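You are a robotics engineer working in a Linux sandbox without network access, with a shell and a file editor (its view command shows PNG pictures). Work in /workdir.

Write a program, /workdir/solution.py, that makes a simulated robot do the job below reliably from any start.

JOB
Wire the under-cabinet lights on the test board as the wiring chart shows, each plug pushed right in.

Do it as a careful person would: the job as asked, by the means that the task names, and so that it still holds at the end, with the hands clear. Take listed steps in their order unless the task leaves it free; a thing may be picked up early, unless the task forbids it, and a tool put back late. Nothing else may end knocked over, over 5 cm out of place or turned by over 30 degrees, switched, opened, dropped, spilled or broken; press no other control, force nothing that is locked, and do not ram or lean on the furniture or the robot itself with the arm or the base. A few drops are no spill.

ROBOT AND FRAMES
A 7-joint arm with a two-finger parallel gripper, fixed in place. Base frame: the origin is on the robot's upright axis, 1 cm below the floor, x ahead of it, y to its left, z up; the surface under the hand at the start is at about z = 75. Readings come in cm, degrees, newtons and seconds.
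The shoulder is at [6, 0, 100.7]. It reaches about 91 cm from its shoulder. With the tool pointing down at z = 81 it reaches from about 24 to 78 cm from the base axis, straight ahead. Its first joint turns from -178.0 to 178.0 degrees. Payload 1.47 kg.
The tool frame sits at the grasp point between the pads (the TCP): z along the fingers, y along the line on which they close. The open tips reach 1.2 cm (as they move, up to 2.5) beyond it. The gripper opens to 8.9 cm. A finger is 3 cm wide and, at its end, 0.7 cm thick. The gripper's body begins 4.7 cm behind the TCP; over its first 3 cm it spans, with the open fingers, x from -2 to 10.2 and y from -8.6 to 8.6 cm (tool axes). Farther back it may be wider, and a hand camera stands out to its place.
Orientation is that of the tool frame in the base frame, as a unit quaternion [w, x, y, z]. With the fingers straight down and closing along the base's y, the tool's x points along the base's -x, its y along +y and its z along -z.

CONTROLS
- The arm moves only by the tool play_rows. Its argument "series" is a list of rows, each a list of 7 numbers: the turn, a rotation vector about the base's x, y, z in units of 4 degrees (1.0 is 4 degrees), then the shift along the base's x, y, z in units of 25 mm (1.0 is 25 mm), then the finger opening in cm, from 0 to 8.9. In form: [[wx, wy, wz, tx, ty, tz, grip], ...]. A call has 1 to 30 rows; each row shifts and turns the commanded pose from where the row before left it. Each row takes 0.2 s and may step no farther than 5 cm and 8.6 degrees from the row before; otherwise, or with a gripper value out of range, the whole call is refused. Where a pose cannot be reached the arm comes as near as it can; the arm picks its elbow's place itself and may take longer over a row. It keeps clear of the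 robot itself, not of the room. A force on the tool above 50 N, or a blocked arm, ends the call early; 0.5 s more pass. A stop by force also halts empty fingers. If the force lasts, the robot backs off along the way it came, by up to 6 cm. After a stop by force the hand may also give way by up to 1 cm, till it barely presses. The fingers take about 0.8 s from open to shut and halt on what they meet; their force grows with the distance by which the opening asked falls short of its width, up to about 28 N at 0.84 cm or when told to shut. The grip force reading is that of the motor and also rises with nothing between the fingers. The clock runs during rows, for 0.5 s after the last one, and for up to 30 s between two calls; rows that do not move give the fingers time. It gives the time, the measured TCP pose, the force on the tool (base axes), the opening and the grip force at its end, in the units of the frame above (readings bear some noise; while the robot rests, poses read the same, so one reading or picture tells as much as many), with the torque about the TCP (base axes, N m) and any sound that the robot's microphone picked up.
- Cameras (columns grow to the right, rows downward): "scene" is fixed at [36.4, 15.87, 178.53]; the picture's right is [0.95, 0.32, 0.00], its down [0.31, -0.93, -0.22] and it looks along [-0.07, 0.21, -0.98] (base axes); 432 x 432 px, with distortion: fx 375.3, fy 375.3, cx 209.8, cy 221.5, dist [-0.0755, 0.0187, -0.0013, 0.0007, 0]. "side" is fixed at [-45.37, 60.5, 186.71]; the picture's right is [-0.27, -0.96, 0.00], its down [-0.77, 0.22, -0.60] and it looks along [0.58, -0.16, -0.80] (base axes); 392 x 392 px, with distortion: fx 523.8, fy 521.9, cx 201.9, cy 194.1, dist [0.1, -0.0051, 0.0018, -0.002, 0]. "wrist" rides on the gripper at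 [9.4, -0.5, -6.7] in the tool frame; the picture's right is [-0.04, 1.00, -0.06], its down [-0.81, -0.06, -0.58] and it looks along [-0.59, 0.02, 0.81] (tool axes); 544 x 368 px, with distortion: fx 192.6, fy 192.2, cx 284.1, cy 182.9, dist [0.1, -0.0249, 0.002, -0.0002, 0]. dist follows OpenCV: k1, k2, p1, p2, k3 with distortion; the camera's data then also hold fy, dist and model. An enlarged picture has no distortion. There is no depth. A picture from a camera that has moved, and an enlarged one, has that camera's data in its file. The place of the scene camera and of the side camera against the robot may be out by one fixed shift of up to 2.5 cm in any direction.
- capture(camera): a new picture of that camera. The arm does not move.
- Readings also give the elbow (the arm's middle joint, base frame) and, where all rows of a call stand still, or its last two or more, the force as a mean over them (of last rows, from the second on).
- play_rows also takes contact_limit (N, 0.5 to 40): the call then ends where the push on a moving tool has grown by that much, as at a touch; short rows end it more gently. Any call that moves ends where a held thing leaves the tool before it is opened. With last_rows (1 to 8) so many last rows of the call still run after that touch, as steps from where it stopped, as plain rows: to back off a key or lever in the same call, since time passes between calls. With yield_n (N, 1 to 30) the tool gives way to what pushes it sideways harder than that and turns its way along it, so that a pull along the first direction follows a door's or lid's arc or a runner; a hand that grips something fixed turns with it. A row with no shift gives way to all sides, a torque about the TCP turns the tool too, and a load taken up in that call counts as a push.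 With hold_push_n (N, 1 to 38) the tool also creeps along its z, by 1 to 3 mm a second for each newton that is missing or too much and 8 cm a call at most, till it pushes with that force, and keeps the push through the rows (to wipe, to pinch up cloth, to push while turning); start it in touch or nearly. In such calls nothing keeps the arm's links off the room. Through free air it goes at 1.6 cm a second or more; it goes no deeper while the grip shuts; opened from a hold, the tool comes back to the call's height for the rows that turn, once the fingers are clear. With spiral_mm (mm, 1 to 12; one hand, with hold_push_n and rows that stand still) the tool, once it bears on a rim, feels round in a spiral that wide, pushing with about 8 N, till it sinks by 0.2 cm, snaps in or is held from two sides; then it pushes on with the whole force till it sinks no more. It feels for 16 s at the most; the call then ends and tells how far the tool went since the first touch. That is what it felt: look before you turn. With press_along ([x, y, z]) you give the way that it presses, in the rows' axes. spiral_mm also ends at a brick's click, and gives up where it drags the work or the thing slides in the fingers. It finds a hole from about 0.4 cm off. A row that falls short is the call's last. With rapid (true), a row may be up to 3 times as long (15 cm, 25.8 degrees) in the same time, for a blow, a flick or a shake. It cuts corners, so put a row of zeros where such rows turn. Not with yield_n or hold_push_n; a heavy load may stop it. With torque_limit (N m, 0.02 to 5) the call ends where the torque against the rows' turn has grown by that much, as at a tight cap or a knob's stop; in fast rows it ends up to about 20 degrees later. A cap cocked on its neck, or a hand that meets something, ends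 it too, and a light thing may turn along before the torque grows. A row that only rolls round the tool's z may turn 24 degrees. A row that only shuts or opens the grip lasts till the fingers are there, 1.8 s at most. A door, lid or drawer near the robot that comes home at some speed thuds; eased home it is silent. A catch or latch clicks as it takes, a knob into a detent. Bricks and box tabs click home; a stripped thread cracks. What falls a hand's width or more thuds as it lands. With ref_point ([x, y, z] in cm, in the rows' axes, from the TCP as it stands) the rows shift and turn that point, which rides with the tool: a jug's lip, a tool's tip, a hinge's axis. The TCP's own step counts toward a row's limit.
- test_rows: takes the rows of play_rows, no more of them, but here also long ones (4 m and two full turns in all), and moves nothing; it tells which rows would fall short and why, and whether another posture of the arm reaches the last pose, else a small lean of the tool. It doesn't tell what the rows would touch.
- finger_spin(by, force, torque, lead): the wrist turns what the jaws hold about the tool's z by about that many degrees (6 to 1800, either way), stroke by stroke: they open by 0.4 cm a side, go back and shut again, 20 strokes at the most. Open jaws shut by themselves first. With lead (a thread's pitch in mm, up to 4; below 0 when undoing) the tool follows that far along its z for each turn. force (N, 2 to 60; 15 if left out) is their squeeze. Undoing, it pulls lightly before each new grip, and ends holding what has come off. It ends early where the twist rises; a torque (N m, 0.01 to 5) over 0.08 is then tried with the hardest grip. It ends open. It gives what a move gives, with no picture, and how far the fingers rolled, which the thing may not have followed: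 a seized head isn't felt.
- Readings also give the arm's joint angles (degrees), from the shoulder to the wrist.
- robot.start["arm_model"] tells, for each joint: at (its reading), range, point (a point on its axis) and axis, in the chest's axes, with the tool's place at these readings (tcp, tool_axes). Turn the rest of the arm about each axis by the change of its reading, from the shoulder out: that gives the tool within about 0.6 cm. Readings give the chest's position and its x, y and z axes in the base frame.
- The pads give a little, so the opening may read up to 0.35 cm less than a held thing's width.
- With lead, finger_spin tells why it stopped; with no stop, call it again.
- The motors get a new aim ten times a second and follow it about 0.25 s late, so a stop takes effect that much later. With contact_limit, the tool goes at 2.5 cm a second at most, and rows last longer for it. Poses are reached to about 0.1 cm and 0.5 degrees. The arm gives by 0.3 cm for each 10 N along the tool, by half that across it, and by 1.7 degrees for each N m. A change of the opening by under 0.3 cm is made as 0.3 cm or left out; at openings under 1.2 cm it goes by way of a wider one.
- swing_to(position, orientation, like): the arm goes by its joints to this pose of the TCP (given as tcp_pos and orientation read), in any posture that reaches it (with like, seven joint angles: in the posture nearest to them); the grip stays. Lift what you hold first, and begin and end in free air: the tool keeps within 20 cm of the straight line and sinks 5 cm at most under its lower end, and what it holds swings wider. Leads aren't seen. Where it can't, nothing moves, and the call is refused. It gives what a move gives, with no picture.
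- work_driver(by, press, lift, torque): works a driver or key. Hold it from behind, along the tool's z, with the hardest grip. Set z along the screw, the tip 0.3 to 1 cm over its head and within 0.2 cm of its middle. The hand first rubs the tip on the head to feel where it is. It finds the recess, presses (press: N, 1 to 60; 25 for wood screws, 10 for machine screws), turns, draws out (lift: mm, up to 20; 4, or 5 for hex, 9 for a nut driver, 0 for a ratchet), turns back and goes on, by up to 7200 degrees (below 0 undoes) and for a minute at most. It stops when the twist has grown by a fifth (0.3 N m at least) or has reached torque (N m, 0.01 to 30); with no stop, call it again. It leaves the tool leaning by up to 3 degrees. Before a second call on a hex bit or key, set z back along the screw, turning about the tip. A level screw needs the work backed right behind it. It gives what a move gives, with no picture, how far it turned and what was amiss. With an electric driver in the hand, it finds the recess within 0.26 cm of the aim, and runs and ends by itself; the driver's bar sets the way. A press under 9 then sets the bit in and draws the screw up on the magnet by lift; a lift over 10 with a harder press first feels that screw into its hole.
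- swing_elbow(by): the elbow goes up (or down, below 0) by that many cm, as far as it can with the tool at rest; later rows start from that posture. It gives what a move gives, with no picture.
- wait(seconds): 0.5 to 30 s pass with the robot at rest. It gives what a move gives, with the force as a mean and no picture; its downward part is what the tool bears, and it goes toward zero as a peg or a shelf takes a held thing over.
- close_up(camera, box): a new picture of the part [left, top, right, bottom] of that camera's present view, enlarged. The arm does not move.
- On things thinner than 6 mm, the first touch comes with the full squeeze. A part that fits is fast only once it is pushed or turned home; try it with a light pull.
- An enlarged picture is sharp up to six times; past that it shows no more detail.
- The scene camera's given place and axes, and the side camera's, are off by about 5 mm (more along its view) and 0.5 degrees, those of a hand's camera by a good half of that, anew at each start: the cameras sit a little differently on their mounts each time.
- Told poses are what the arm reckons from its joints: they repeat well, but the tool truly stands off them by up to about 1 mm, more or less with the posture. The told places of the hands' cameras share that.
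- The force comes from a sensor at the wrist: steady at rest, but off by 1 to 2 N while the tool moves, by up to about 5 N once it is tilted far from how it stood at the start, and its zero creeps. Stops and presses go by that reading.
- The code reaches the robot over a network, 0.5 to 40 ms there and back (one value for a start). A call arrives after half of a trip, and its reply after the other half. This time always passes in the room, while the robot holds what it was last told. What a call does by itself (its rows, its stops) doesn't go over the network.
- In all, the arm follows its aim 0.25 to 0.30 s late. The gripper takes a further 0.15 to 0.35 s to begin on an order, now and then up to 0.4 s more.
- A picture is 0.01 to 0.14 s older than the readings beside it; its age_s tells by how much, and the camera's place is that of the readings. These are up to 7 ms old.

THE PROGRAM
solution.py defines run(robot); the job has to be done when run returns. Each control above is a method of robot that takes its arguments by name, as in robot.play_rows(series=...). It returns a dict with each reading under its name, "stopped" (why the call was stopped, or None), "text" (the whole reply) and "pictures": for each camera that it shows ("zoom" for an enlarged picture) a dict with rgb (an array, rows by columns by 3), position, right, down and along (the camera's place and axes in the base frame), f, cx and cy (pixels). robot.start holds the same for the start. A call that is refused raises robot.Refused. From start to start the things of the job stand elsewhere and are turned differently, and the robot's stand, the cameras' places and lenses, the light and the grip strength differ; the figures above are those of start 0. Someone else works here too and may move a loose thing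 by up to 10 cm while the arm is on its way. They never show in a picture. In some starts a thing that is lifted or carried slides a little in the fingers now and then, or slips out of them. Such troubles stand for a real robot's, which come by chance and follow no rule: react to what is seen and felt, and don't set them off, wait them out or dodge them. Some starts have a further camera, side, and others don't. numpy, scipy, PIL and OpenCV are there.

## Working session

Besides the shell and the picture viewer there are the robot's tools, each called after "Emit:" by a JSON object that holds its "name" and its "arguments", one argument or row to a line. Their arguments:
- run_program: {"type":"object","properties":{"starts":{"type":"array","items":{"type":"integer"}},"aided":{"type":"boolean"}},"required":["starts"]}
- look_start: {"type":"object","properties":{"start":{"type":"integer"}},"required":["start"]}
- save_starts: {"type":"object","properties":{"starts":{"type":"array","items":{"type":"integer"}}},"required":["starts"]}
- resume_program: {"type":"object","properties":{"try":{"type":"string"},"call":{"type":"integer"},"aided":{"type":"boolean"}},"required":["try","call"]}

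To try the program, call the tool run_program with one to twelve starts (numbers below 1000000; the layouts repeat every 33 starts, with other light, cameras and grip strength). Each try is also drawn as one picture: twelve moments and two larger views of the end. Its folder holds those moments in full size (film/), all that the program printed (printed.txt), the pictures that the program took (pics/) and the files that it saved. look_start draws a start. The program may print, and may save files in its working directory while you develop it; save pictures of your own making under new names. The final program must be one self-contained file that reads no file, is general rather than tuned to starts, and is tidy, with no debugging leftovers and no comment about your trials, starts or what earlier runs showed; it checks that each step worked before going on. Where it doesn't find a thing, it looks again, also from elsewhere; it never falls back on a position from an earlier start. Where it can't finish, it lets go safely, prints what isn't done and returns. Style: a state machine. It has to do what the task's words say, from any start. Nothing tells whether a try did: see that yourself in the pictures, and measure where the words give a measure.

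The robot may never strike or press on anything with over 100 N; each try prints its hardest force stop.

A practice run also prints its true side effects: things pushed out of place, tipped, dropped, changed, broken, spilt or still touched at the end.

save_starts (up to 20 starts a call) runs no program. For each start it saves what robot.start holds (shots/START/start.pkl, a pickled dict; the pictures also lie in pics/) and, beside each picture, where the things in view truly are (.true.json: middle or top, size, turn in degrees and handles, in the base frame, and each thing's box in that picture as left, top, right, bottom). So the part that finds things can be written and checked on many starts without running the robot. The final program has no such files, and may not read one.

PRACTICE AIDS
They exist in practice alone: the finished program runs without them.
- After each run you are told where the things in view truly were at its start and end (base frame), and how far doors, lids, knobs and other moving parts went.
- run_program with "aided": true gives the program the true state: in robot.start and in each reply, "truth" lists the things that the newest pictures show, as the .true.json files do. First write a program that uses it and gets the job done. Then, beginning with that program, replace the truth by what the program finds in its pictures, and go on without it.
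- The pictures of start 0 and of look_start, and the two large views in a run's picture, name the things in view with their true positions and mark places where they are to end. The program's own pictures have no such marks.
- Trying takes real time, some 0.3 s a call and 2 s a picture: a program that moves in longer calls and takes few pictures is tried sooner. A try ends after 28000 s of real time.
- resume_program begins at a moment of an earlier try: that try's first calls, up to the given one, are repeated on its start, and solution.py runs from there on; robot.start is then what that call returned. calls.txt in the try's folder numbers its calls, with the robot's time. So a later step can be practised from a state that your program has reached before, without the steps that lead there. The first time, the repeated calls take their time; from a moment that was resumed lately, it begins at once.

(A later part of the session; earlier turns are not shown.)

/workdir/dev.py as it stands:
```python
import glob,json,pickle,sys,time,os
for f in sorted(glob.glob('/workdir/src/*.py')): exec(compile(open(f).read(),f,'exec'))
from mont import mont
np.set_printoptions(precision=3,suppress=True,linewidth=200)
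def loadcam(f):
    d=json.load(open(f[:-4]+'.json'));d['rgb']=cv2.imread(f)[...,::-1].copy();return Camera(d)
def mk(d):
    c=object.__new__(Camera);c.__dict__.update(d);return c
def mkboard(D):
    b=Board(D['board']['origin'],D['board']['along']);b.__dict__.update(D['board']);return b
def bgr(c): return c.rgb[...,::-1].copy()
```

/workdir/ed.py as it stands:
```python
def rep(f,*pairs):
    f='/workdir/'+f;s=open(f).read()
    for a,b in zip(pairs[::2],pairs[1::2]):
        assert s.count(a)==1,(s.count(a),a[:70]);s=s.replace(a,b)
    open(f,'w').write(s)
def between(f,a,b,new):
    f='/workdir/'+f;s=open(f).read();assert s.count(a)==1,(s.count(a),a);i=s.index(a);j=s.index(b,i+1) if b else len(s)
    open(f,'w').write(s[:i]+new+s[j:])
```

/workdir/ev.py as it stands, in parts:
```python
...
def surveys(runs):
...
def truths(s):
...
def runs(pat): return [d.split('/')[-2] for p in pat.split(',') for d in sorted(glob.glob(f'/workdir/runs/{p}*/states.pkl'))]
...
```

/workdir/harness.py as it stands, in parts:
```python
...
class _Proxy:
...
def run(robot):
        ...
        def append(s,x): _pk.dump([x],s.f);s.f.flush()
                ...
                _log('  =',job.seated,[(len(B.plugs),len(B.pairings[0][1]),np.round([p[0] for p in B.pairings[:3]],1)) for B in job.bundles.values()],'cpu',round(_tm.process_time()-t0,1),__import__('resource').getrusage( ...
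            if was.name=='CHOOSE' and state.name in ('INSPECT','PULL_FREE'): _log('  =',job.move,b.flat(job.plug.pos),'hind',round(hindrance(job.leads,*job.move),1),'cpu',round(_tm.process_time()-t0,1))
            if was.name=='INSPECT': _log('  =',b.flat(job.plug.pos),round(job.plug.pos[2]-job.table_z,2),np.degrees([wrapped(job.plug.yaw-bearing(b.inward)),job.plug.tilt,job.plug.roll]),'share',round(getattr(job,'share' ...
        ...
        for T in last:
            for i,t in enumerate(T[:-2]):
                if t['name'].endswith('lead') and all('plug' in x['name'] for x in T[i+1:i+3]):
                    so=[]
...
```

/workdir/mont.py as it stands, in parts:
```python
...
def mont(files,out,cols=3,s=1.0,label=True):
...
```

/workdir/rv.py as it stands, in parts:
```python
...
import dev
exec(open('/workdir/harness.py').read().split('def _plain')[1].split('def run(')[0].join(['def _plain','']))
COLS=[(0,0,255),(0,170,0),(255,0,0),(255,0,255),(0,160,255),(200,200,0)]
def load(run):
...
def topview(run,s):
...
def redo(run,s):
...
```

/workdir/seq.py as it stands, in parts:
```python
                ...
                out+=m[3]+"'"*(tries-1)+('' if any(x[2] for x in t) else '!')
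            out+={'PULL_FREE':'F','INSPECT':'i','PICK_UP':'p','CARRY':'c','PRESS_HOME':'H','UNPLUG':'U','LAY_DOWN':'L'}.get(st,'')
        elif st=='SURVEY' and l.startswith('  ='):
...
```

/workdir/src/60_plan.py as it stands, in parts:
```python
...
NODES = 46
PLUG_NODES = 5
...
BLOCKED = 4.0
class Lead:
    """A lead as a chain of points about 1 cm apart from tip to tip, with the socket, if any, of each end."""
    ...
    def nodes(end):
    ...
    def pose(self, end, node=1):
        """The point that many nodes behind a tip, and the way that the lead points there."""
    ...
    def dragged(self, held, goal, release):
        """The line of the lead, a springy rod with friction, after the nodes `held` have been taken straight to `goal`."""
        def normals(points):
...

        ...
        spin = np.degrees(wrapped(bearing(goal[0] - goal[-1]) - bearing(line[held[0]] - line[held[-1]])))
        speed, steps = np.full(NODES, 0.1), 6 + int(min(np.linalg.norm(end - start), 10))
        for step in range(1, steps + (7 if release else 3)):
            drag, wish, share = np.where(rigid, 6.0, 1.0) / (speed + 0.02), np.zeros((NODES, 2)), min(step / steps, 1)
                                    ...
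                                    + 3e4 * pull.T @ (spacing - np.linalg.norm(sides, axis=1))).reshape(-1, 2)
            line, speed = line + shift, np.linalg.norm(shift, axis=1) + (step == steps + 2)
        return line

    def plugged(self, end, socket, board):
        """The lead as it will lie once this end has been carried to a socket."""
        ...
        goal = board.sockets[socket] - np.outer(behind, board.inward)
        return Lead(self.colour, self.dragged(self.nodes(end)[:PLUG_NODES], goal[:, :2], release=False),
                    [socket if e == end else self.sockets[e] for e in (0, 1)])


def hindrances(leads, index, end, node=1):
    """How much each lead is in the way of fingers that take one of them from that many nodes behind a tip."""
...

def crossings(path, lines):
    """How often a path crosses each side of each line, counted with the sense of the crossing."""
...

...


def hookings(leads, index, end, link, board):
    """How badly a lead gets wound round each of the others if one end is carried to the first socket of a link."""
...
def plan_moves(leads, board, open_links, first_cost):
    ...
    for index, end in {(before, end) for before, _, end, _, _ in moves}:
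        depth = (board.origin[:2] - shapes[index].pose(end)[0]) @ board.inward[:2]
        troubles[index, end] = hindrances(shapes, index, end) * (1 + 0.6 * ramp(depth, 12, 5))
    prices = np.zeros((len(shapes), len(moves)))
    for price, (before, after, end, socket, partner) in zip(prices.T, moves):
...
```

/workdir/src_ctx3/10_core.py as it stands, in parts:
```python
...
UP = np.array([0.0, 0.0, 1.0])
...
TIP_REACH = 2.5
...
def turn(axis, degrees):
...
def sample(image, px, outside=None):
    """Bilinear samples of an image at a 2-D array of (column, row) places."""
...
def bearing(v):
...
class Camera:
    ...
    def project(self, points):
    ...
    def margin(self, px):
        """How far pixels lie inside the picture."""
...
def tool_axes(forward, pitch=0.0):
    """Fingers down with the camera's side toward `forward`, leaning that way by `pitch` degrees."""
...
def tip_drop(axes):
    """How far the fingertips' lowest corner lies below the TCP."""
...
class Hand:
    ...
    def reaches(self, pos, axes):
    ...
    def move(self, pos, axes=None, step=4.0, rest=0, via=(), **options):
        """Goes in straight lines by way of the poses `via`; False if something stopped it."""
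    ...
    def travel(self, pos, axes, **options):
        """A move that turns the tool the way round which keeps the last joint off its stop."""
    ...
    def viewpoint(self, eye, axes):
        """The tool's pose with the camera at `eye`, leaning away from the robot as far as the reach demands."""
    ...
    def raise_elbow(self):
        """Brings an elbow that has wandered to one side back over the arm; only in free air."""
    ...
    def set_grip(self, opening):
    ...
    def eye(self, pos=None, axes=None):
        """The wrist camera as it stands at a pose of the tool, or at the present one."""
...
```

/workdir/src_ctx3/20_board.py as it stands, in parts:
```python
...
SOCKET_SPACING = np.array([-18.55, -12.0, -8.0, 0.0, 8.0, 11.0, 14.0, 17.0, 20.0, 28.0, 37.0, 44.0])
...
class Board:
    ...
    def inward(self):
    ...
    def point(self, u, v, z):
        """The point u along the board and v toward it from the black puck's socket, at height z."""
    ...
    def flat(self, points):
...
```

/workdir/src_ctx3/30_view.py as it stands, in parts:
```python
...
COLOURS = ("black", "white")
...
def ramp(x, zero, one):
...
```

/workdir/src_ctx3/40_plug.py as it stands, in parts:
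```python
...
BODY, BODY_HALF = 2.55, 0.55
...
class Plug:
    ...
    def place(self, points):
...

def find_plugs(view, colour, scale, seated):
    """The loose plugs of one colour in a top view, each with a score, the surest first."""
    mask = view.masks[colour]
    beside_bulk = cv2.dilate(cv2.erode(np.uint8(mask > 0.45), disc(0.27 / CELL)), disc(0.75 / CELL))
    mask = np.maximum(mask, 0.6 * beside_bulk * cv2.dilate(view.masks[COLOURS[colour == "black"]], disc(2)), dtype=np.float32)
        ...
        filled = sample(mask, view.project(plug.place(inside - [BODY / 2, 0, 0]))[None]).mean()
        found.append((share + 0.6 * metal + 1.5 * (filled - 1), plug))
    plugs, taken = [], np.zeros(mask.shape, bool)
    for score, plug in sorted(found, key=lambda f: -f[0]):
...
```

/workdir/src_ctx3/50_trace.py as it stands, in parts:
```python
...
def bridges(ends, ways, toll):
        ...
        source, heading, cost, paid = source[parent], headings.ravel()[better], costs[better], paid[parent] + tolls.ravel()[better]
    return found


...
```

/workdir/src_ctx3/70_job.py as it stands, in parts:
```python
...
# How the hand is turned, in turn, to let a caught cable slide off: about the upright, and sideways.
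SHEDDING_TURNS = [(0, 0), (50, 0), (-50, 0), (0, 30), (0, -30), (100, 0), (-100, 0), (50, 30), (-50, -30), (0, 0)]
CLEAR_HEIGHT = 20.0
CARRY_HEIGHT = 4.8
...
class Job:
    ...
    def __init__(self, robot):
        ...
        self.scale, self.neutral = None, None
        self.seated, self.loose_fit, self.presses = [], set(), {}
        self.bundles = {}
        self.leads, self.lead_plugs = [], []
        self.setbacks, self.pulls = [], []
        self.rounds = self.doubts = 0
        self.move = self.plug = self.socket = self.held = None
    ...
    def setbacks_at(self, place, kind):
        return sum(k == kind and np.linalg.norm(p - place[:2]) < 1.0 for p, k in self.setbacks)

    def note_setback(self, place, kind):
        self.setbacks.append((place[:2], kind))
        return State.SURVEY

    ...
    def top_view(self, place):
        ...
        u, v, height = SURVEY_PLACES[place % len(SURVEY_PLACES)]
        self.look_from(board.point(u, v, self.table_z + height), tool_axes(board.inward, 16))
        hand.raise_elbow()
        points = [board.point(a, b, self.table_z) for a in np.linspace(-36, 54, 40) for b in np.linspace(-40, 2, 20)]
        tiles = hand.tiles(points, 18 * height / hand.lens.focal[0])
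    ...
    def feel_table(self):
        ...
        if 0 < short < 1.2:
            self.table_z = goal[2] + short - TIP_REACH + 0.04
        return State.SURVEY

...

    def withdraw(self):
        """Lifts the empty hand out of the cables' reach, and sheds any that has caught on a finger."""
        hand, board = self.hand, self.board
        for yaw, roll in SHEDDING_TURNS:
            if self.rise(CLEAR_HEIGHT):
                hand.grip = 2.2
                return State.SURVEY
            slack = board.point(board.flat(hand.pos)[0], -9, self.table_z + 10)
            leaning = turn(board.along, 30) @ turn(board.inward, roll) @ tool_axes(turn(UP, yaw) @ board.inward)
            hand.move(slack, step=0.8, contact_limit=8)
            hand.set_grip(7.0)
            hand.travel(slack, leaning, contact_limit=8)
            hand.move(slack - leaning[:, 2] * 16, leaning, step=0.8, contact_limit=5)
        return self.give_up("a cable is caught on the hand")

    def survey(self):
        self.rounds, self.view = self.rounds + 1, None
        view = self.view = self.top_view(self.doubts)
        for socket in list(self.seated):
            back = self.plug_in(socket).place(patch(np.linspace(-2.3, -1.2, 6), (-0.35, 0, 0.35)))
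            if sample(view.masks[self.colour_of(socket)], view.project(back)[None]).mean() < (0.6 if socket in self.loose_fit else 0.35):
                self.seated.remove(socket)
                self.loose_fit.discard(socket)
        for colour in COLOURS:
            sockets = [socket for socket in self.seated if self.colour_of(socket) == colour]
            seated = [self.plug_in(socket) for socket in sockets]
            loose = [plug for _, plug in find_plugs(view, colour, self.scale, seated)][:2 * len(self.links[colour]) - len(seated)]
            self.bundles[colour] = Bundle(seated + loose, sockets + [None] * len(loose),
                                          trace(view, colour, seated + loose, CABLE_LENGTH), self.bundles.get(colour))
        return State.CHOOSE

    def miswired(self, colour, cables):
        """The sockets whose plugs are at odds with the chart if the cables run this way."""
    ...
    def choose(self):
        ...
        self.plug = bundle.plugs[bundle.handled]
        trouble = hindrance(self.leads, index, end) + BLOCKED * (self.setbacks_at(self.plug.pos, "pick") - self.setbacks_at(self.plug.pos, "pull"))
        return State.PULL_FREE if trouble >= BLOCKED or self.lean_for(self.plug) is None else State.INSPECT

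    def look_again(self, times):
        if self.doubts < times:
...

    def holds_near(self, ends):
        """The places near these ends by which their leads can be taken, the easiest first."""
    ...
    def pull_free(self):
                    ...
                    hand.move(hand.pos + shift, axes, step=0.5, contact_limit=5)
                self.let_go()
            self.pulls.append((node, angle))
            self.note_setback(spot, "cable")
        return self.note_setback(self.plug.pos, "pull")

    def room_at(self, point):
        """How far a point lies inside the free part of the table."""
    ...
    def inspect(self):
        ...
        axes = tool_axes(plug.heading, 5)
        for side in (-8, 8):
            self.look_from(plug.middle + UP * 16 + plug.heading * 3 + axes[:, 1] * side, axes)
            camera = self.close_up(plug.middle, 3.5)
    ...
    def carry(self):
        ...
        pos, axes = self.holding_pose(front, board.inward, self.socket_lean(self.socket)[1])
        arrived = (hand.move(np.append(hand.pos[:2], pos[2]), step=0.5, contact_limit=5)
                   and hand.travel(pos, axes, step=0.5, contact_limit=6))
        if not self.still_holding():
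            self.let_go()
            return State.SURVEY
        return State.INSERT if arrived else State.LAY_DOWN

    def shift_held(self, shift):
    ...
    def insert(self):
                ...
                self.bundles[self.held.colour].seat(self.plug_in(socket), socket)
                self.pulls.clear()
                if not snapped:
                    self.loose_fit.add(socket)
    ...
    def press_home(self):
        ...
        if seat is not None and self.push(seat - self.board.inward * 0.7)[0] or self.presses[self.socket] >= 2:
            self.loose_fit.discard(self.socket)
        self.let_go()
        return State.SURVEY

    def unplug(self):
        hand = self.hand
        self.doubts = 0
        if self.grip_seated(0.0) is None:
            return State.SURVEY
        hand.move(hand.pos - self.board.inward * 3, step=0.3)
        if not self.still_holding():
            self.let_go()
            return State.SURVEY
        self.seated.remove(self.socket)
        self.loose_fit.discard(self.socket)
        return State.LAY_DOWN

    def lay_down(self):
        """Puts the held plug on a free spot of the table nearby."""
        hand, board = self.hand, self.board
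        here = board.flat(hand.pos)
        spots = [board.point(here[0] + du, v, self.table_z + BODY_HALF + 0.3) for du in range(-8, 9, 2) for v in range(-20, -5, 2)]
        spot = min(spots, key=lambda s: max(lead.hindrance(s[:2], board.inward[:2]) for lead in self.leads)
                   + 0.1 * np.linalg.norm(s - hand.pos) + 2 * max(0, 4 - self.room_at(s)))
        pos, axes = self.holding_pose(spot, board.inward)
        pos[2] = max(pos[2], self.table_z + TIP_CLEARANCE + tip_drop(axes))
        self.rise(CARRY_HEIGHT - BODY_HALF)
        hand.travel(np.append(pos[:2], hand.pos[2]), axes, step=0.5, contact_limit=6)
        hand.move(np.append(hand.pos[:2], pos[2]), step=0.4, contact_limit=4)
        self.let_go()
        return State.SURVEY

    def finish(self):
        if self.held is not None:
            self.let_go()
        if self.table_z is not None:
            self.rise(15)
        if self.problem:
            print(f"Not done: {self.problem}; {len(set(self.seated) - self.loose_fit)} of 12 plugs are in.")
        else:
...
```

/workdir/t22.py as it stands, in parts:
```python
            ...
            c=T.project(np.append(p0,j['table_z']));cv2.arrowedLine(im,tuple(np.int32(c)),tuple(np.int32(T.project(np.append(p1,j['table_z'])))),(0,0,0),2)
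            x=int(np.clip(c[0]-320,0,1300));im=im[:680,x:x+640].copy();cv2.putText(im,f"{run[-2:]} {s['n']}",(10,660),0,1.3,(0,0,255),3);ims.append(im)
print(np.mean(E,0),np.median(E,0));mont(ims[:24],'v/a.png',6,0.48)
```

```bash
cd /workdir && python3 - <<'EOF'
from ed import *
rep('src/60_plan.py',
'''        """The line of the lead, a springy rod with friction, after the nodes `held` have been taken straight to `goal`."""''',
'''        """The shapes that the lead, a springy rod with friction, goes through as the nodes `held` are taken to `goal`."""''',
"""        speed, steps = np.full(NODES, 0.1), 6 + int(min(np.linalg.norm(end - start), 10))
""","""        speed, steps, shapes = np.full(NODES, 0.1), 6 + int(min(np.linalg.norm(end - start), 10)), [line]
""",
"""(step == steps + 2)
        return line
""","""(step == steps + 2)
            shapes.append(line)
        return np.array(shapes)
""",
"goal[:, :2], release=False),","goal[:, :2], release=False)[-1],")
f='src/70_job.py'
rep(f,
"SHEDDING_TURNS = [(0, 0), (50, 0), (-50, 0), (0, 30), (0, -30), (100, 0), (-100, 0), (50, 30), (-50, -30), (0, 0)]\nCLEAR_HEIGHT = 20.0",
"SHEDDING_TURNS = [(0, 0), (-50, 0), (50, 0), (0, 30), (0, -30), (-100, 0), (100, 0), (50, 30), (-50, -30), (0, 0)]\nCLEAR_HEIGHT = 22.0",
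"""        self.seated, self.loose_fit, self.presses = [], set(), {}
""","""        self.seated, self.loose_fit, self.missed, self.presses = [], set(), set(), {}
""",
"self.rounds = self.doubts = 0","self.rounds = self.doubts = self.tugs = 0",
"np.linalg.norm(p - place[:2]) < 1.0 for","np.linalg.norm(p - place[:2]) < 1.5 for",
"""        self.setbacks.append((place[:2], kind))
        return State.SURVEY""","""        self.setbacks.append((place[:2], kind))
        return State.WITHDRAW""",
"""        self.look_from(board.point(u, v, self.table_z + height), tool_axes(board.inward, 16))
        hand.raise_elbow()
""","""        eye = board.point(u, v, self.table_z + height)
        for pitch in range(16, 41, 2):
            camera = hand.eye(*hand.viewpoint(eye, tool_axes(board.inward, pitch)))
            if camera.margin(camera.project(board.sockets + board.inward)).min() > 3:
                break
        self.look_from(eye, tool_axes(board.inward, pitch))
        hand.raise_elbow()
""",
"""            self.table_z = goal[2] + short - TIP_REACH + 0.04
        return State.SURVEY""","""            self.table_z = goal[2] + short - TIP_REACH + 0.04
        return State.WITHDRAW""")
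between(f,"    def withdraw(self):","        for colour in COLOURS:\n            sockets = [socket for socket in self.seated",'''    def withdraw(self):
        """Lifts the empty hand out of the cables' reach, and sheds any that has caught on a finger."""
        hand, board = self.hand, self.board
        slack = board.point(board.flat(hand.pos)[0], -7.5, self.table_z + 9)

        def shed(yaw, roll):
            leaning = turn(board.along, 30) @ turn(board.inward, roll) @ tool_axes(turn(UP, yaw) @ board.inward)
            hand.move(slack, step=0.8, contact_limit=8)
            hand.set_grip(7.0)
            return (hand.travel(slack, leaning, contact_limit=6)
                    and hand.move(slack - leaning[:, 2] * 16, leaning, step=0.8, contact_limit=5) and self.rise(CLEAR_HEIGHT))

        if not self.rise(CLEAR_HEIGHT) and not any(shed(*turns) for turns in SHEDDING_TURNS):
            return self.give_up("a cable is caught on the hand")
        hand.grip = 2.2
        return State.SURVEY

    def shows_seated(self, socket):
        back = self.plug_in(socket).place(patch(np.linspace(-2.3, -1.2, 6), (-0.35, 0, 0.35)))
        filled = sample(self.view.masks[self.colour_of(socket)], self.view.project(back)[None]).mean()
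        return filled > (0.6 if socket in self.loose_fit else 0.35)

    def survey(self):
        """Looks at all leads from above; a plug counts as pulled out once two views have missed it."""
        self.rounds, self.view = self.rounds + 1, None
        view = self.view = self.top_view(self.doubts)
        missed = {socket for socket in self.seated if not self.shows_seated(socket)}
        if missed - self.missed:
            self.missed, self.doubts = self.missed | missed, self.doubts + 1
            return State.SURVEY
        self.seated, self.loose_fit, self.missed = [s for s in self.seated if s not in missed], self.loose_fit - missed, set()
''')
between(f,"        trouble = hindrance(self.leads, index, end) + BLOCKED","    def look_again",'''        trouble = self.trouble(self.leads) + BLOCKED * self.setbacks_at(self.plug.pos, "pick")
        trouble -= self.setbacks_at(self.plug.pos, "pull") + 0.3 * len(self.pulls)
        return State.PULL_FREE if trouble >= BLOCKED or self.lean_for(self.plug) is None else State.INSPECT

    def trouble(self, leads):
        """What stands against the chosen move if the leads lie like this."""
        link = self.socket, self.partner_of(self.socket)
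        return hindrances(leads, *self.move).max() + hookings(leads, *self.move, link, self.board).sum()

''')
between(f,"    def holds_near(self, ends):","    def room_at",'''    def holds_on(self, index, end, nodes):
        """The places, so many nodes behind a tip, by which a lead can be taken, the easiest first."""
        lead, holds = self.leads[index], []
        for node in nodes:
            middle = np.mean([lead.pose(end, node + k)[0] for k in range(4)], axis=0)
            spot, axes = np.append(middle, self.table_z + TIP_REACH + 0.06), tool_axes(lead.pose(end, node)[1])
            if self.hand.reaches(spot, axes) and self.room_at(spot) > 0.5:
                cost = 2.5 * hindrances(self.leads, index, end, node).max() + 0.08 * abs(node - 5)
                holds.append((cost + 3 * self.setbacks_at(spot, "cable"), index, end, node, spot, axes))
        return sorted(holds)

    def pull_cost(self, index, end, node, spot, shift):
        """The harm that a pull would do on its way, and the trouble that it would leave."""
        lead, held = self.leads[index], Lead.nodes(end)[max(node, 0):][:4]
        shapes = lead.dragged(held, lead.line[held] + shift[:2], release=True)
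        others = self.leads[:index] + self.leads[index + 1:]
        leads = others[:index] + [Lead(lead.colour, shapes[-1], lead.sockets)] + others[index:]
        front, heading = leads[self.move[0]].pose(self.move[1])
        lean = self.lean_for(Plug(lead.colour, np.append(front, self.table_z + BODY_HALF), bearing(heading)))
        cost = self.trouble(leads) + (0.08 * lean[0] if lean else 6) + max(0, -heading @ self.board.inward[:2])
        bends = np.linalg.norm(np.diff(shapes, 2, axis=1), axis=2).max(1)
        rooms = np.array([self.room_at(point) for point in shapes[-1]])
        cost += 8 * max(0, bends.max() - max(bends[0], 0.5)) + 0.2 * np.sum(rooms[8:-8] < 0)
        cost += sum(max(0, 4 - rooms[Lead.nodes(e)[2]]) for e in lead.loose_ends)
        for other in others:
            cost += 4 * np.any(crossings(np.array([spot, spot + 1.1 * shift])[:, :2], other.line[None]) * other.on_top[1:])
            for e in other.loose_ends:
                body = cKDTree(other.line[Lead.nodes(e)[:PLUG_NODES]])
                gaps = np.minimum(body.query(shapes[:, Lead.nodes(end)[:PLUG_NODES]])[0].min(1), 1.2)
                cost += 4 * (gaps[0] - gaps.min())
            gaps = cKDTree(other.beads[other.beads[:, 3] > 0.9, :2]).query(np.linspace(spot, spot + shift, 12)[:, :2])[0]
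            cost += 2 * max(0, min(gaps[0], 2.5) - gaps.min())
        return cost

    def plan_pull(self):
        """Where to take a lead and where to draw it so that the chosen plug lies open: (node, angle, pose, shift)."""
        def body(index, end):
            return self.leads[index].line[Lead.nodes(end)[:PLUG_NODES]]

        near = [(index, end) for index, lead in enumerate(self.leads) for end in lead.loose_ends
                if cKDTree(body(index, end)).query(body(*self.move))[0].min() < 2.2]
        holds = [hold for end in near for nodes in np.array_split(range(-2, 22), 6) for hold in self.holds_on(*end, nodes)[:1]]
        best_cost, best = np.inf, None
        for cost, index, end, node, spot, axes in sorted(holds)[:7]:
            for distance, angle in itertools.product((3, 5, 8, 12), range(-180, 180, 30)):
                shift = -distance * turn(UP, angle) @ axes[:, 0]
                repeats = sum(abs(n - node) < 3 and np.cos(np.radians(a - angle)) > 0.6 for n, a in self.pulls)
                total = cost + 2 * repeats + 0.05 * distance + 0.008 * abs(angle)
                if total < best_cost and self.hand.reaches(spot + shift, axes) and self.room_at(spot + shift) > 3:
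                    total += self.pull_cost(index, end, node, spot, shift)
                    if total < best_cost:
                        best_cost, best = total, (node, angle, (spot, axes), shift)
        return best

    def pull_free(self):
        """Draws a plug that cannot be taken where it lies into the open."""
        hand, plan = self.hand, self.plan_pull()
        if plan is not None:
            node, angle, (spot, axes), shift = plan
            if any(self.lower_onto(spot, axes, opening) < (0.45 if node < 3 else 0.15) for opening in (1.9, 2.8 if node < 3 else 1.3)):
                hand.set_grip(0)
                if hand.gap > 0.05:
                    hand.move(hand.pos + UP * 0.7, axes)
                    hand.move(hand.pos + shift, axes, step=0.5, contact_limit=5)
                self.let_go()
            self.pulls.append((node, angle))
            self.note_setback(spot, "cable")
        return self.note_setback(self.plug.pos, "pull")

''')
rep(f,
"""        for side in (-8, 8):
            self.look_from(plug.middle + UP * 16 + plug.heading * 3""","""        for side in (-9.5, 9.5):
            self.look_from(plug.middle + UP * 19 + plug.heading * 3""",
"""hand.move(np.append(hand.pos[:2], pos[2]), step=0.5, contact_limit=5)
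                   and hand.travel(pos, axes, step=0.5, contact_limit=6))
        if not self.still_holding():
            self.let_go()
            return State.SURVEY
        return""","""hand.move(np.append(hand.pos[:2], pos[2]), step=0.5, contact_limit=5)
                   and hand.travel(pos, axes, step=0.5, contact_limit=min(5 + 2 * self.tugs, 11)))
        if not self.still_holding():
            self.let_go()
            return State.WITHDRAW
        self.tugs += not arrived
        return""",
"""                self.pulls.clear()
""","""                self.pulls, self.tugs = [], 0
""",
"""                self.let_go()
                return State.SURVEY
            hand.move(ready""","""                self.let_go()
                return State.WITHDRAW
            hand.move(ready""",
"""            self.loose_fit.discard(self.socket)
        self.let_go()
        return State.SURVEY""","""            self.loose_fit.discard(self.socket)
        self.let_go()
        return State.WITHDRAW""")
between(f,"    def unplug(self):","        if self.problem:",'''    def unplug(self):
        hand, board = self.hand, self.board
        self.doubts = 0
        if self.grip_seated(0.0) is None:
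            return State.WITHDRAW
        hand.move(hand.pos - board.inward * 3, step=0.3)
        if not self.still_holding():
            self.let_go()
            return State.WITHDRAW
        self.seated.remove(self.socket)
        self.loose_fit.discard(self.socket)
        cables = cKDTree(np.vstack([lead.line for lead in self.leads]))
        spots = [board.point(SOCKET_SPACING[self.socket] + u, v, self.table_z + BODY_HALF) for u in range(-8, 9) for v in range(-16, -5)]
        spot = max(spots, key=lambda s: min(cables.query(s[:2])[0], self.room_at(s), 4) - 0.05 * np.linalg.norm(s - hand.pos))
        self.plug = Plug(self.held.colour, spot + board.inward * 1.5, bearing(board.inward))
        return State.LAY_DOWN

    def lay_down(self):
        """Takes the held plug back to its place on the table."""
        hand = self.hand
        if self.still_holding():
            pos, axes = self.holding_pose(self.plug.pos + UP * 0.2, self.plug.heading)
            pos[2] = max(pos[2], self.table_z + TIP_CLEARANCE + tip_drop(axes))
            self.rise(CARRY_HEIGHT - BODY_HALF)
            hand.travel(np.append(pos[:2], hand.pos[2]), axes, step=0.5, contact_limit=6)
            hand.move(np.append(hand.pos[:2], pos[2]), step=0.4, contact_limit=4)
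        self.let_go()
        return self.note_setback(self.plug.pos, "pick") if self.tugs else State.WITHDRAW

    def finish(self):
        if self.held is not None:
            self.lay_down()
        if self.table_z is not None:
            self.rise(CLEAR_HEIGHT)
''')
rep('harness.py',"'hind',round(hindrance(job.leads,*job.move),1)","'hind',round(hindrances(job.leads,*job.move).max(),1),round(job.trouble(job.leads),1)")
EOF
grep -n "hindrance(" src/*.py; grep -n "State.SURVEY" src/70_job.py; cat ev.py
```

```text
250:        return State.SURVEY
264:            return State.SURVEY
322:            return State.SURVEY
340:            return State.SURVEY
from t15 import *
def surveys(runs):
    for run in runs:
        S=load(run)
        for i,s in enumerate(S):
            if i and S[i-1]['state']=='SURVEY' and s['job']['view'] is not None and s['job']['view'].pos[2]>115: yield run,S,i
def truths(s):
    P={}
    for T in s['truth']:
        for t in T:
            if 'plug' in t['name']: P[tuple(t['centre'])]=t
    out=[]
    for t in P.values():
        if all(np.linalg.norm(np.subtract(t['centre'],o['centre']))>0.3 for o in out): out.append(t)
    return out
def runs(pat): return [d.split('/')[-2] for p in pat.split(',') for d in sorted(glob.glob(f'/workdir/runs/{p}*/states.pkl'))]
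if __name__=='__main__':
    ims=[];seen=[];n=0
    for run,S,i in surveys(runs(sys.argv[1])):
        s=S[i];j=s['job'];b=j['board']
        for t in truths(s):
            c=np.array(t['centre']);B=j['bundles'][t['name'][:5]]
            if np.linalg.norm(b.sockets-b.inward*1.2-c,axis=1).min()<1: continue
            n+=1
            p=min(B.plugs,key=lambda p:np.linalg.norm((p.at(-1.215)-c)[:2]),default=None)
            if p is None: continue
            d=np.linalg.norm((p.at(-1.215)-c)[:2]);a=abs(np.degrees(wrapped(p.yaw-np.radians(t['yaw']+90))))
            if (d>0.8 or a>20) and not any(r==run and np.linalg.norm(q-c)<0.5 for r,q in seen):
                seen.append((run,c));T=topview(run,s);im=bgr(T)
                for q in B.plugs: cv2.arrowedLine(im,*map(tuple,np.int32(T.project([q.at(-2.5),q.at(0)]))),(255,128,0),1)
                x,y=np.int32(T.project(c));im=cv2.resize(cv2.getRectSubPix(im,(150,150),(int(x),int(y))),None,fx=1.6,fy=1.6)
                cv2.putText(im,f"{run[:4]}{run[9:]} {s['n']} {d:.1f} {a:.0f}",(2,14),0,0.5,(0,0,255),1);ims.append(im)
    print(n,len(ims));mont(ims[:21],'v/b.png',7,1)
```

```bash
cd /workdir && python3 ev.py 014,015 && cat > t23.py <<'EOF'
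from ev import *
import dev
src=open('src/40_plug.py').read().split('def find_plugs')[1]
exec('def find_all'+src.replace("    plugs, taken = [], np","    return found\n    plugs, taken = [], np").replace("(filled - 1), plug))","(filled - 1), plug, share, metal, filled))"))
rows=[];seen=[]
for run,S,i in surveys(runs(sys.argv[1])):
    s=S[i];j=s['job'];b=j['board']
    TT=[t for t in truths(s) if np.linalg.norm(b.sockets-b.inward*1.2-t['centre'],axis=1).min()>1]
    if j['rounds']>18 or not TT: continue
    T=redo(run,s);job=mkjob(run,s)
    for c in COLOURS:
        F=find_all(T,c,j['scale'],[job.plug_in(k) for k in job.seated if job.colour_of(k)==c])
        for t in TT:
            if t['name'][:5]!=c: continue
            near=[f for f in F if np.linalg.norm((f[1].at(-1.215)-t['centre'])[:2])<1.0]
            g=[f for f in near if np.cos(f[1].yaw-np.radians(t['yaw']+90))>0.8];w=[f for f in near if np.cos(f[1].yaw-np.radians(t['yaw']+90))<-0.8]
            h=np.cos(np.radians(t['yaw']+90)-bearing(b.inward))
            if g and w:
                g,w=(max(x,key=lambda f:f[0]) for x in (g,w));rows.append((g[0]-w[0],h,run,s['n'],c,np.round(g[2:],2),np.round(w[2:],2)))
            elif not g: print('nogood',run,s['n'],c,len(w))
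rows.sort(key=lambda r:r[0]);print(len(rows),np.percentile([r[0] for r in rows],[5,25,50]))
for r in rows[:12]: print(round(r[0],2),round(r[1],2),*r[2:])
print([(round(r[0],2),round(r[1],2)) for r in rows if r[1]<0])
EOF
time python3 t23.py 014,015
```

```text
672 4
608 [0.174 0.339 0.49 ]
-0.05 0.68 015_start16 293 black [ 0.66 -0.07  1.  ] [0.54 0.3  0.97]
-0.04 0.68 015_start16 197 black [ 0.67 -0.07  1.  ] [0.56 0.27 0.97]
-0.04 0.97 015_start12 305 white [0.5  0.38 0.89] [0.59 0.11 0.96]
-0.03 0.68 015_start16 246 black [ 0.68 -0.06  1.  ] [0.74 0.07 0.92]
-0.03 0.67 015_start16 341 black [ 0.66 -0.07  1.  ] [0.67 0.14 0.93]
0.03 0.22 015_start14 654 black [0.73 0.07 0.86] [0.66 0.15 0.85]
0.03 0.22 015_start14 612 black [0.72 0.09 0.85] [0.67 0.15 0.84]
0.08 0.22 015_start14 697 black [0.69 0.03 0.83] [0.7  0.01 0.78]
0.09 0.43 014_start4 104 black [0.91 0.   1.  ] [0.9  0.04 0.93]
0.1 0.26 015_start12 220 black [ 0.86 -0.04  0.99] [0.81 0.11 0.89]
0.11 0.53 015_start12 92 black [0.86 0.02 1.  ] [0.82 0.09 0.93]
0.11 0.32 015_start14 489 black [ 0.76 -0.04  0.88] [0.65 0.24 0.77]
[(np.float32(0.35), np.float64(-0.2)), (np.float32(0.36), np.float64(-0.26)), (np.float32(0.36), np.float64(-0.26)), (np.float32(0.38), np.float64(-0.26)), (np.float32(0.39), np.float64(-0.26)), (np.float32(0.4), np.float64(-0.26)), (np.float32(0.41), np.float64(-0.26)), (np.float32(0.42), np.float64(-0.26)), (np.float32(0.42), np.float64(-0.26)), (np.float32(0.42), np.float64(-0.26)), (np.float32(0.43), np.float64(-0.16)), (np.float32(0.45), np.float64(-0.16))]
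real	1m50.426s
user	1m45.566s
sys	0m5.059s
```

View /workdir/v/b.png

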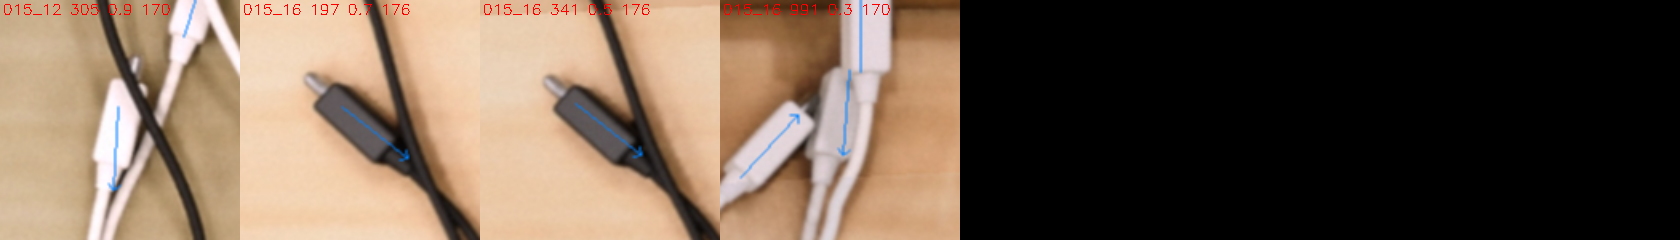

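```bash
cd /workdir && python3 - <<'EOF'
from ed import *
rep('src/40_plug.py',
"""        found.append((share + 0.6 * metal + 1.5 * (filled - 1), plug))
""","""        tail = sample(leads, view.project(plug.place(patch((-4.2, -4.6), np.linspace(-0.6, 0.6, 9)))).reshape(2, 9, 2)).max(1).mean()
        toward_board = -plug.heading @ view.axes[1]
        found.append((share + 0.6 * metal + 0.06 * toward_board + 0.3 * (tail - 1) + 1.5 * (filled - 1), plug))
""",
"""    mask = view.masks[colour]
    beside_bulk""","""    mask, leads = view.masks[colour], np.maximum(np.maximum(*view.masks.values()), view.tape | ~view.table)
    beside_bulk""")
rep('seq.py',"""            out+={'PULL_FREE'""","""            if st=='WITHDRAW': n0=int(m[1])
            if st=='SURVEY' and prev=='WITHDRAW' and int(m[1])-n0>2: out+=f'W{int(m[1])-n0}'
            prev=st
            out+={'PULL_FREE'""")
rep('harness.py',"""                if t['name'].endswith('lead') and all""","""                if t['name'].endswith('lead') and all""")
EOF
python3 t23.py 015 | head -8; cat > t24.py <<'EOF'
from t15 import *
from t20 import relead
ims=[]
for run in sys.argv[1:]:
    S=load(run)
    for i,s in enumerate(S[:-1]):
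        if s['state']=='PULL_FREE' and s['job']['rounds']<18 and max(B.pairings[0][0] for B in s['job']['bundles'].values())<12:
            job=mkjob(run,s);job.leads=relead(job.leads);t=time.time();p=job.plan_pull();t=time.time()-t
            node,angle,(spot,axes),shift=p
            T=topview(run,s);im=bgr(T);z=job.table_z+0.3
            li=np.argmin([np.linalg.norm(l.line-spot[:2],axis=1).min() for l in job.leads]);lead=job.leads[li]
            e=min((0,1),key=lambda e:np.linalg.norm(lead.pose(e,node+1)[0]-spot[:2]));held=Lead.nodes(e)[max(node,0):][:4]
            line=lead.dragged(held,lead.line[held]+shift[:2],True)[-1]
            L=list(job.leads);L[li]=Lead(lead.colour,line,lead.sockets)
            print(run,s['n'],node,angle,round(np.linalg.norm(shift)),'hold',hindrances(job.leads,li,e,node).max().round(1),'trouble',job.trouble(job.leads).round(1),job.trouble(L).round(1),'cost',round(job.pull_cost(li,e,node,spot,shift),1),'t',round(t,1))
            cv2.polylines(im,[np.int32(T.project(np.c_[line,np.full(46,z)]))],False,(0,160,0),2);spot[2]=z
            c=T.project(spot);cv2.arrowedLine(im,tuple(np.int32(c)),tuple(np.int32(T.project(spot+shift))),(0,0,0),2);cv2.circle(im,tuple(np.int32(T.project(job.plug.middle))),30,(0,0,255),2)
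            x=int(np.clip(c[0]-320,0,1300));im=im[:680,x:x+640].copy();cv2.putText(im,f"{run[-2:]} {s['n']}",(10,660),0,1.3,(0,0,255),3);ims.append(im)
mont(ims[:18],'v/a.png',6,0.45)
EOF
python3 t24.py 014_start4 015_start1{4,5,6,7}
```

```text
489 [0.458 0.687 0.807]
0.04 0.22 015_start14 654 black [0.73 0.07 0.86] [0.66 0.15 0.85]
0.04 0.22 015_start14 612 black [0.72 0.09 0.85] [0.67 0.15 0.84]
0.08 0.97 015_start12 305 white [0.5  0.38 0.89] [0.59 0.11 0.96]
0.1 0.22 015_start14 697 black [0.69 0.03 0.83] [0.7  0.01 0.78]
0.25 0.99 015_start17 265 black [0.52 0.05 1.  ] [0.41 0.06 0.98]
0.25 0.22 015_start14 562 black [ 0.8  -0.02  0.84] [0.64 0.08 0.76]
0.25 0.84 015_start11 394 black [0.8  0.02 1.  ] [0.76 0.04 0.92]
014_start4 583 8 0 8 hold 0.0 trouble 8.5 0.1 cost 0.9 t 0.6
015_start14 261 5 0 3 hold 0.0 trouble 6.0 0.1 cost 0.1 t 0.1
015_start15 546 17 -30 3 hold 0.0 trouble 8.5 8.5 cost 8.7 t 2.5
015_start15 645 9 -30 12 hold 0.0 trouble 8.5 0.3 cost 0.9 t 1.6
015_start16 388 18 -30 12 hold 0.0 trouble 6.0 0.1 cost 0.1 t 0.6
015_start16 514 5 90 3 hold 0.1 trouble 6.0 0.0 cost 0.0 t 0.6
015_start16 546 17 0 12 hold 0.0 trouble 12.1 0.0 cost 0.1 t 0.9
015_start16 636 12 30 12 hold 2.0 trouble 6.0 0.0 cost 0.0 t 0.6
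015_start16 723 17 0 12 hold 0.0 trouble 16.4 0.0 cost 0.1 t 0.6
015_start16 759 17 0 5 hold 0.0 trouble 8.5 3.6 cost 3.6 t 2.4
015_start16 801 17 0 5 hold 0.0 trouble 8.5 4.4 cost 4.4 t 2.4
015_start17 349 12 90 12 hold 0.0 trouble 6.0 0.0 cost 0.0 t 0.8
015_start17 419 12 -30 12 hold 0.0 trouble 6.0 0.0 cost 1.9 t 1.8
015_start17 446 14 30 3 hold 0.0 trouble 6.0 0.7 cost 0.7 t 0.8
015_start17 529 17 30 8 hold 0.1 trouble 6.0 4.1 cost 4.1 t 2.2
015_start17 608 18 0 3 hold 0.0 trouble 6.0 1.7 cost 1.7 t 3.4
```

View /workdir/v/a.png

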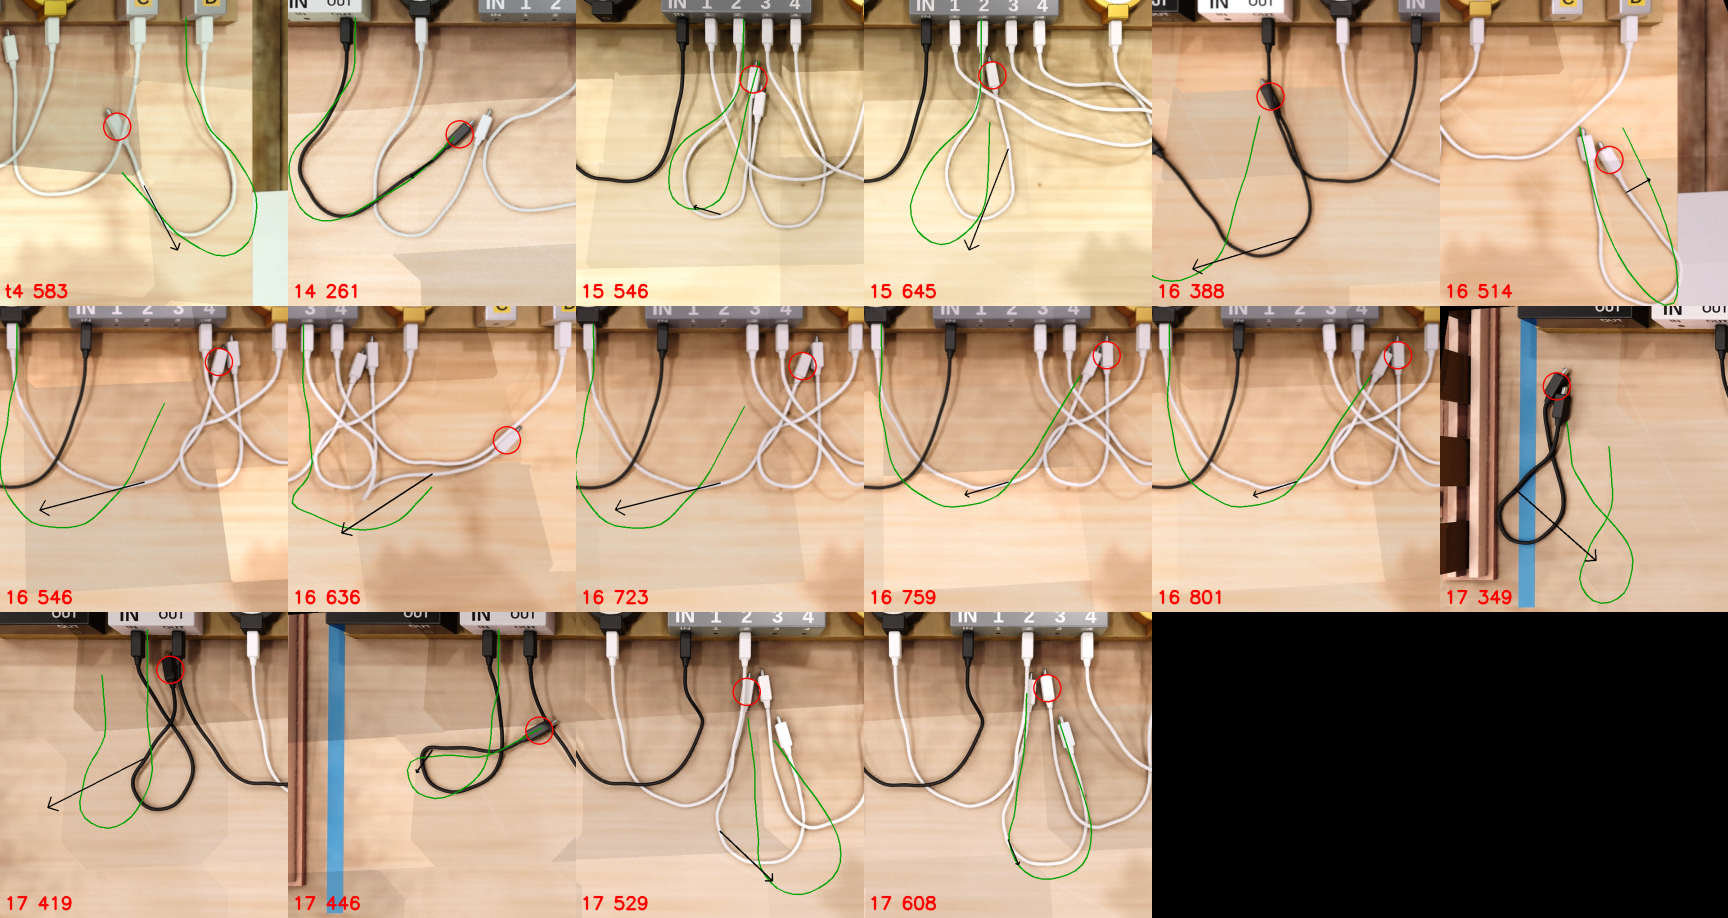

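```bash
cd /workdir && python3 - <<'EOF'
from ed import *
rep('src/70_job.py',
"""        cost = self.trouble(leads) + (0.08 * lean[0] if lean else 6) + max(0, -heading @ self.board.inward[:2])
""","""        cost = self.trouble(leads) * crampedness(front, self.board)
        cost += (0.08 * lean[0] if lean else 6) + max(0, -heading @ self.board.inward[:2])
""",
"""        for other in others:
            cost += 4 * np.any(crossings(np.array([spot, spot + 1.1 * shift])[:, :2], other.line[None]) * other.on_top[1:])
""","""        fixed = np.array([other.on_top[1:] for other in self.leads])
        fixed[index, abs(np.arange(NODES - 1) - held.mean()) < 10] = False
        way = np.array([spot, spot + 1.1 * shift])[:, :2]
        cost += 4 * np.count_nonzero(crossings(way, np.array([other.line for other in self.leads])) * fixed)
        for other in others:
""")
rep('src/60_plan.py',
"""        depth = (board.origin[:2] - shapes[index].pose(end)[0]) @ board.inward[:2]
        troubles[index, end] = hindrances(shapes, index, end) * (1 + 0.6 * ramp(depth, 12, 5))
""","""        troubles[index, end] = hindrances(shapes, index, end) * crampedness(shapes[index].pose(end)[0], board)
""",
"""def crossings(path, lines):""",'''def crampedness(point, board):
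    """A weight for troubles, which are harder to mend near the board."""
    return np.interp((board.origin[:2] - point) @ board.inward[:2], [1, 12], [1.7, 1.0])


def crossings(path, lines):''')
rep('harness.py',"for i,t in enumerate(T[:-2]):","for i,t in enumerate(T[:len(T)-2]):")
EOF
python3 t24.py 015_start1{5,7} && ./build.sh 30
```

```text
015_start15 546 17 -30 3 hold 0.0 trouble 8.5 8.5 cost 12.6 t 3.1
015_start15 645 9 0 12 hold 0.0 trouble 8.5 0.4 cost 1.5 t 2.2
015_start17 349 12 90 12 hold 0.0 trouble 6.0 0.0 cost 0.0 t 1.0
015_start17 419 12 -30 12 hold 0.0 trouble 6.0 0.0 cost 1.9 t 2.1
015_start17 446 14 30 3 hold 0.0 trouble 6.0 0.7 cost 0.8 t 1.0
015_start17 529 17 30 8 hold 0.1 trouble 6.0 4.1 cost 4.6 t 2.2
015_start17 608 18 0 3 hold 0.0 trouble 6.0 1.7 cost 2.5 t 2.3
1800 solution.py
```

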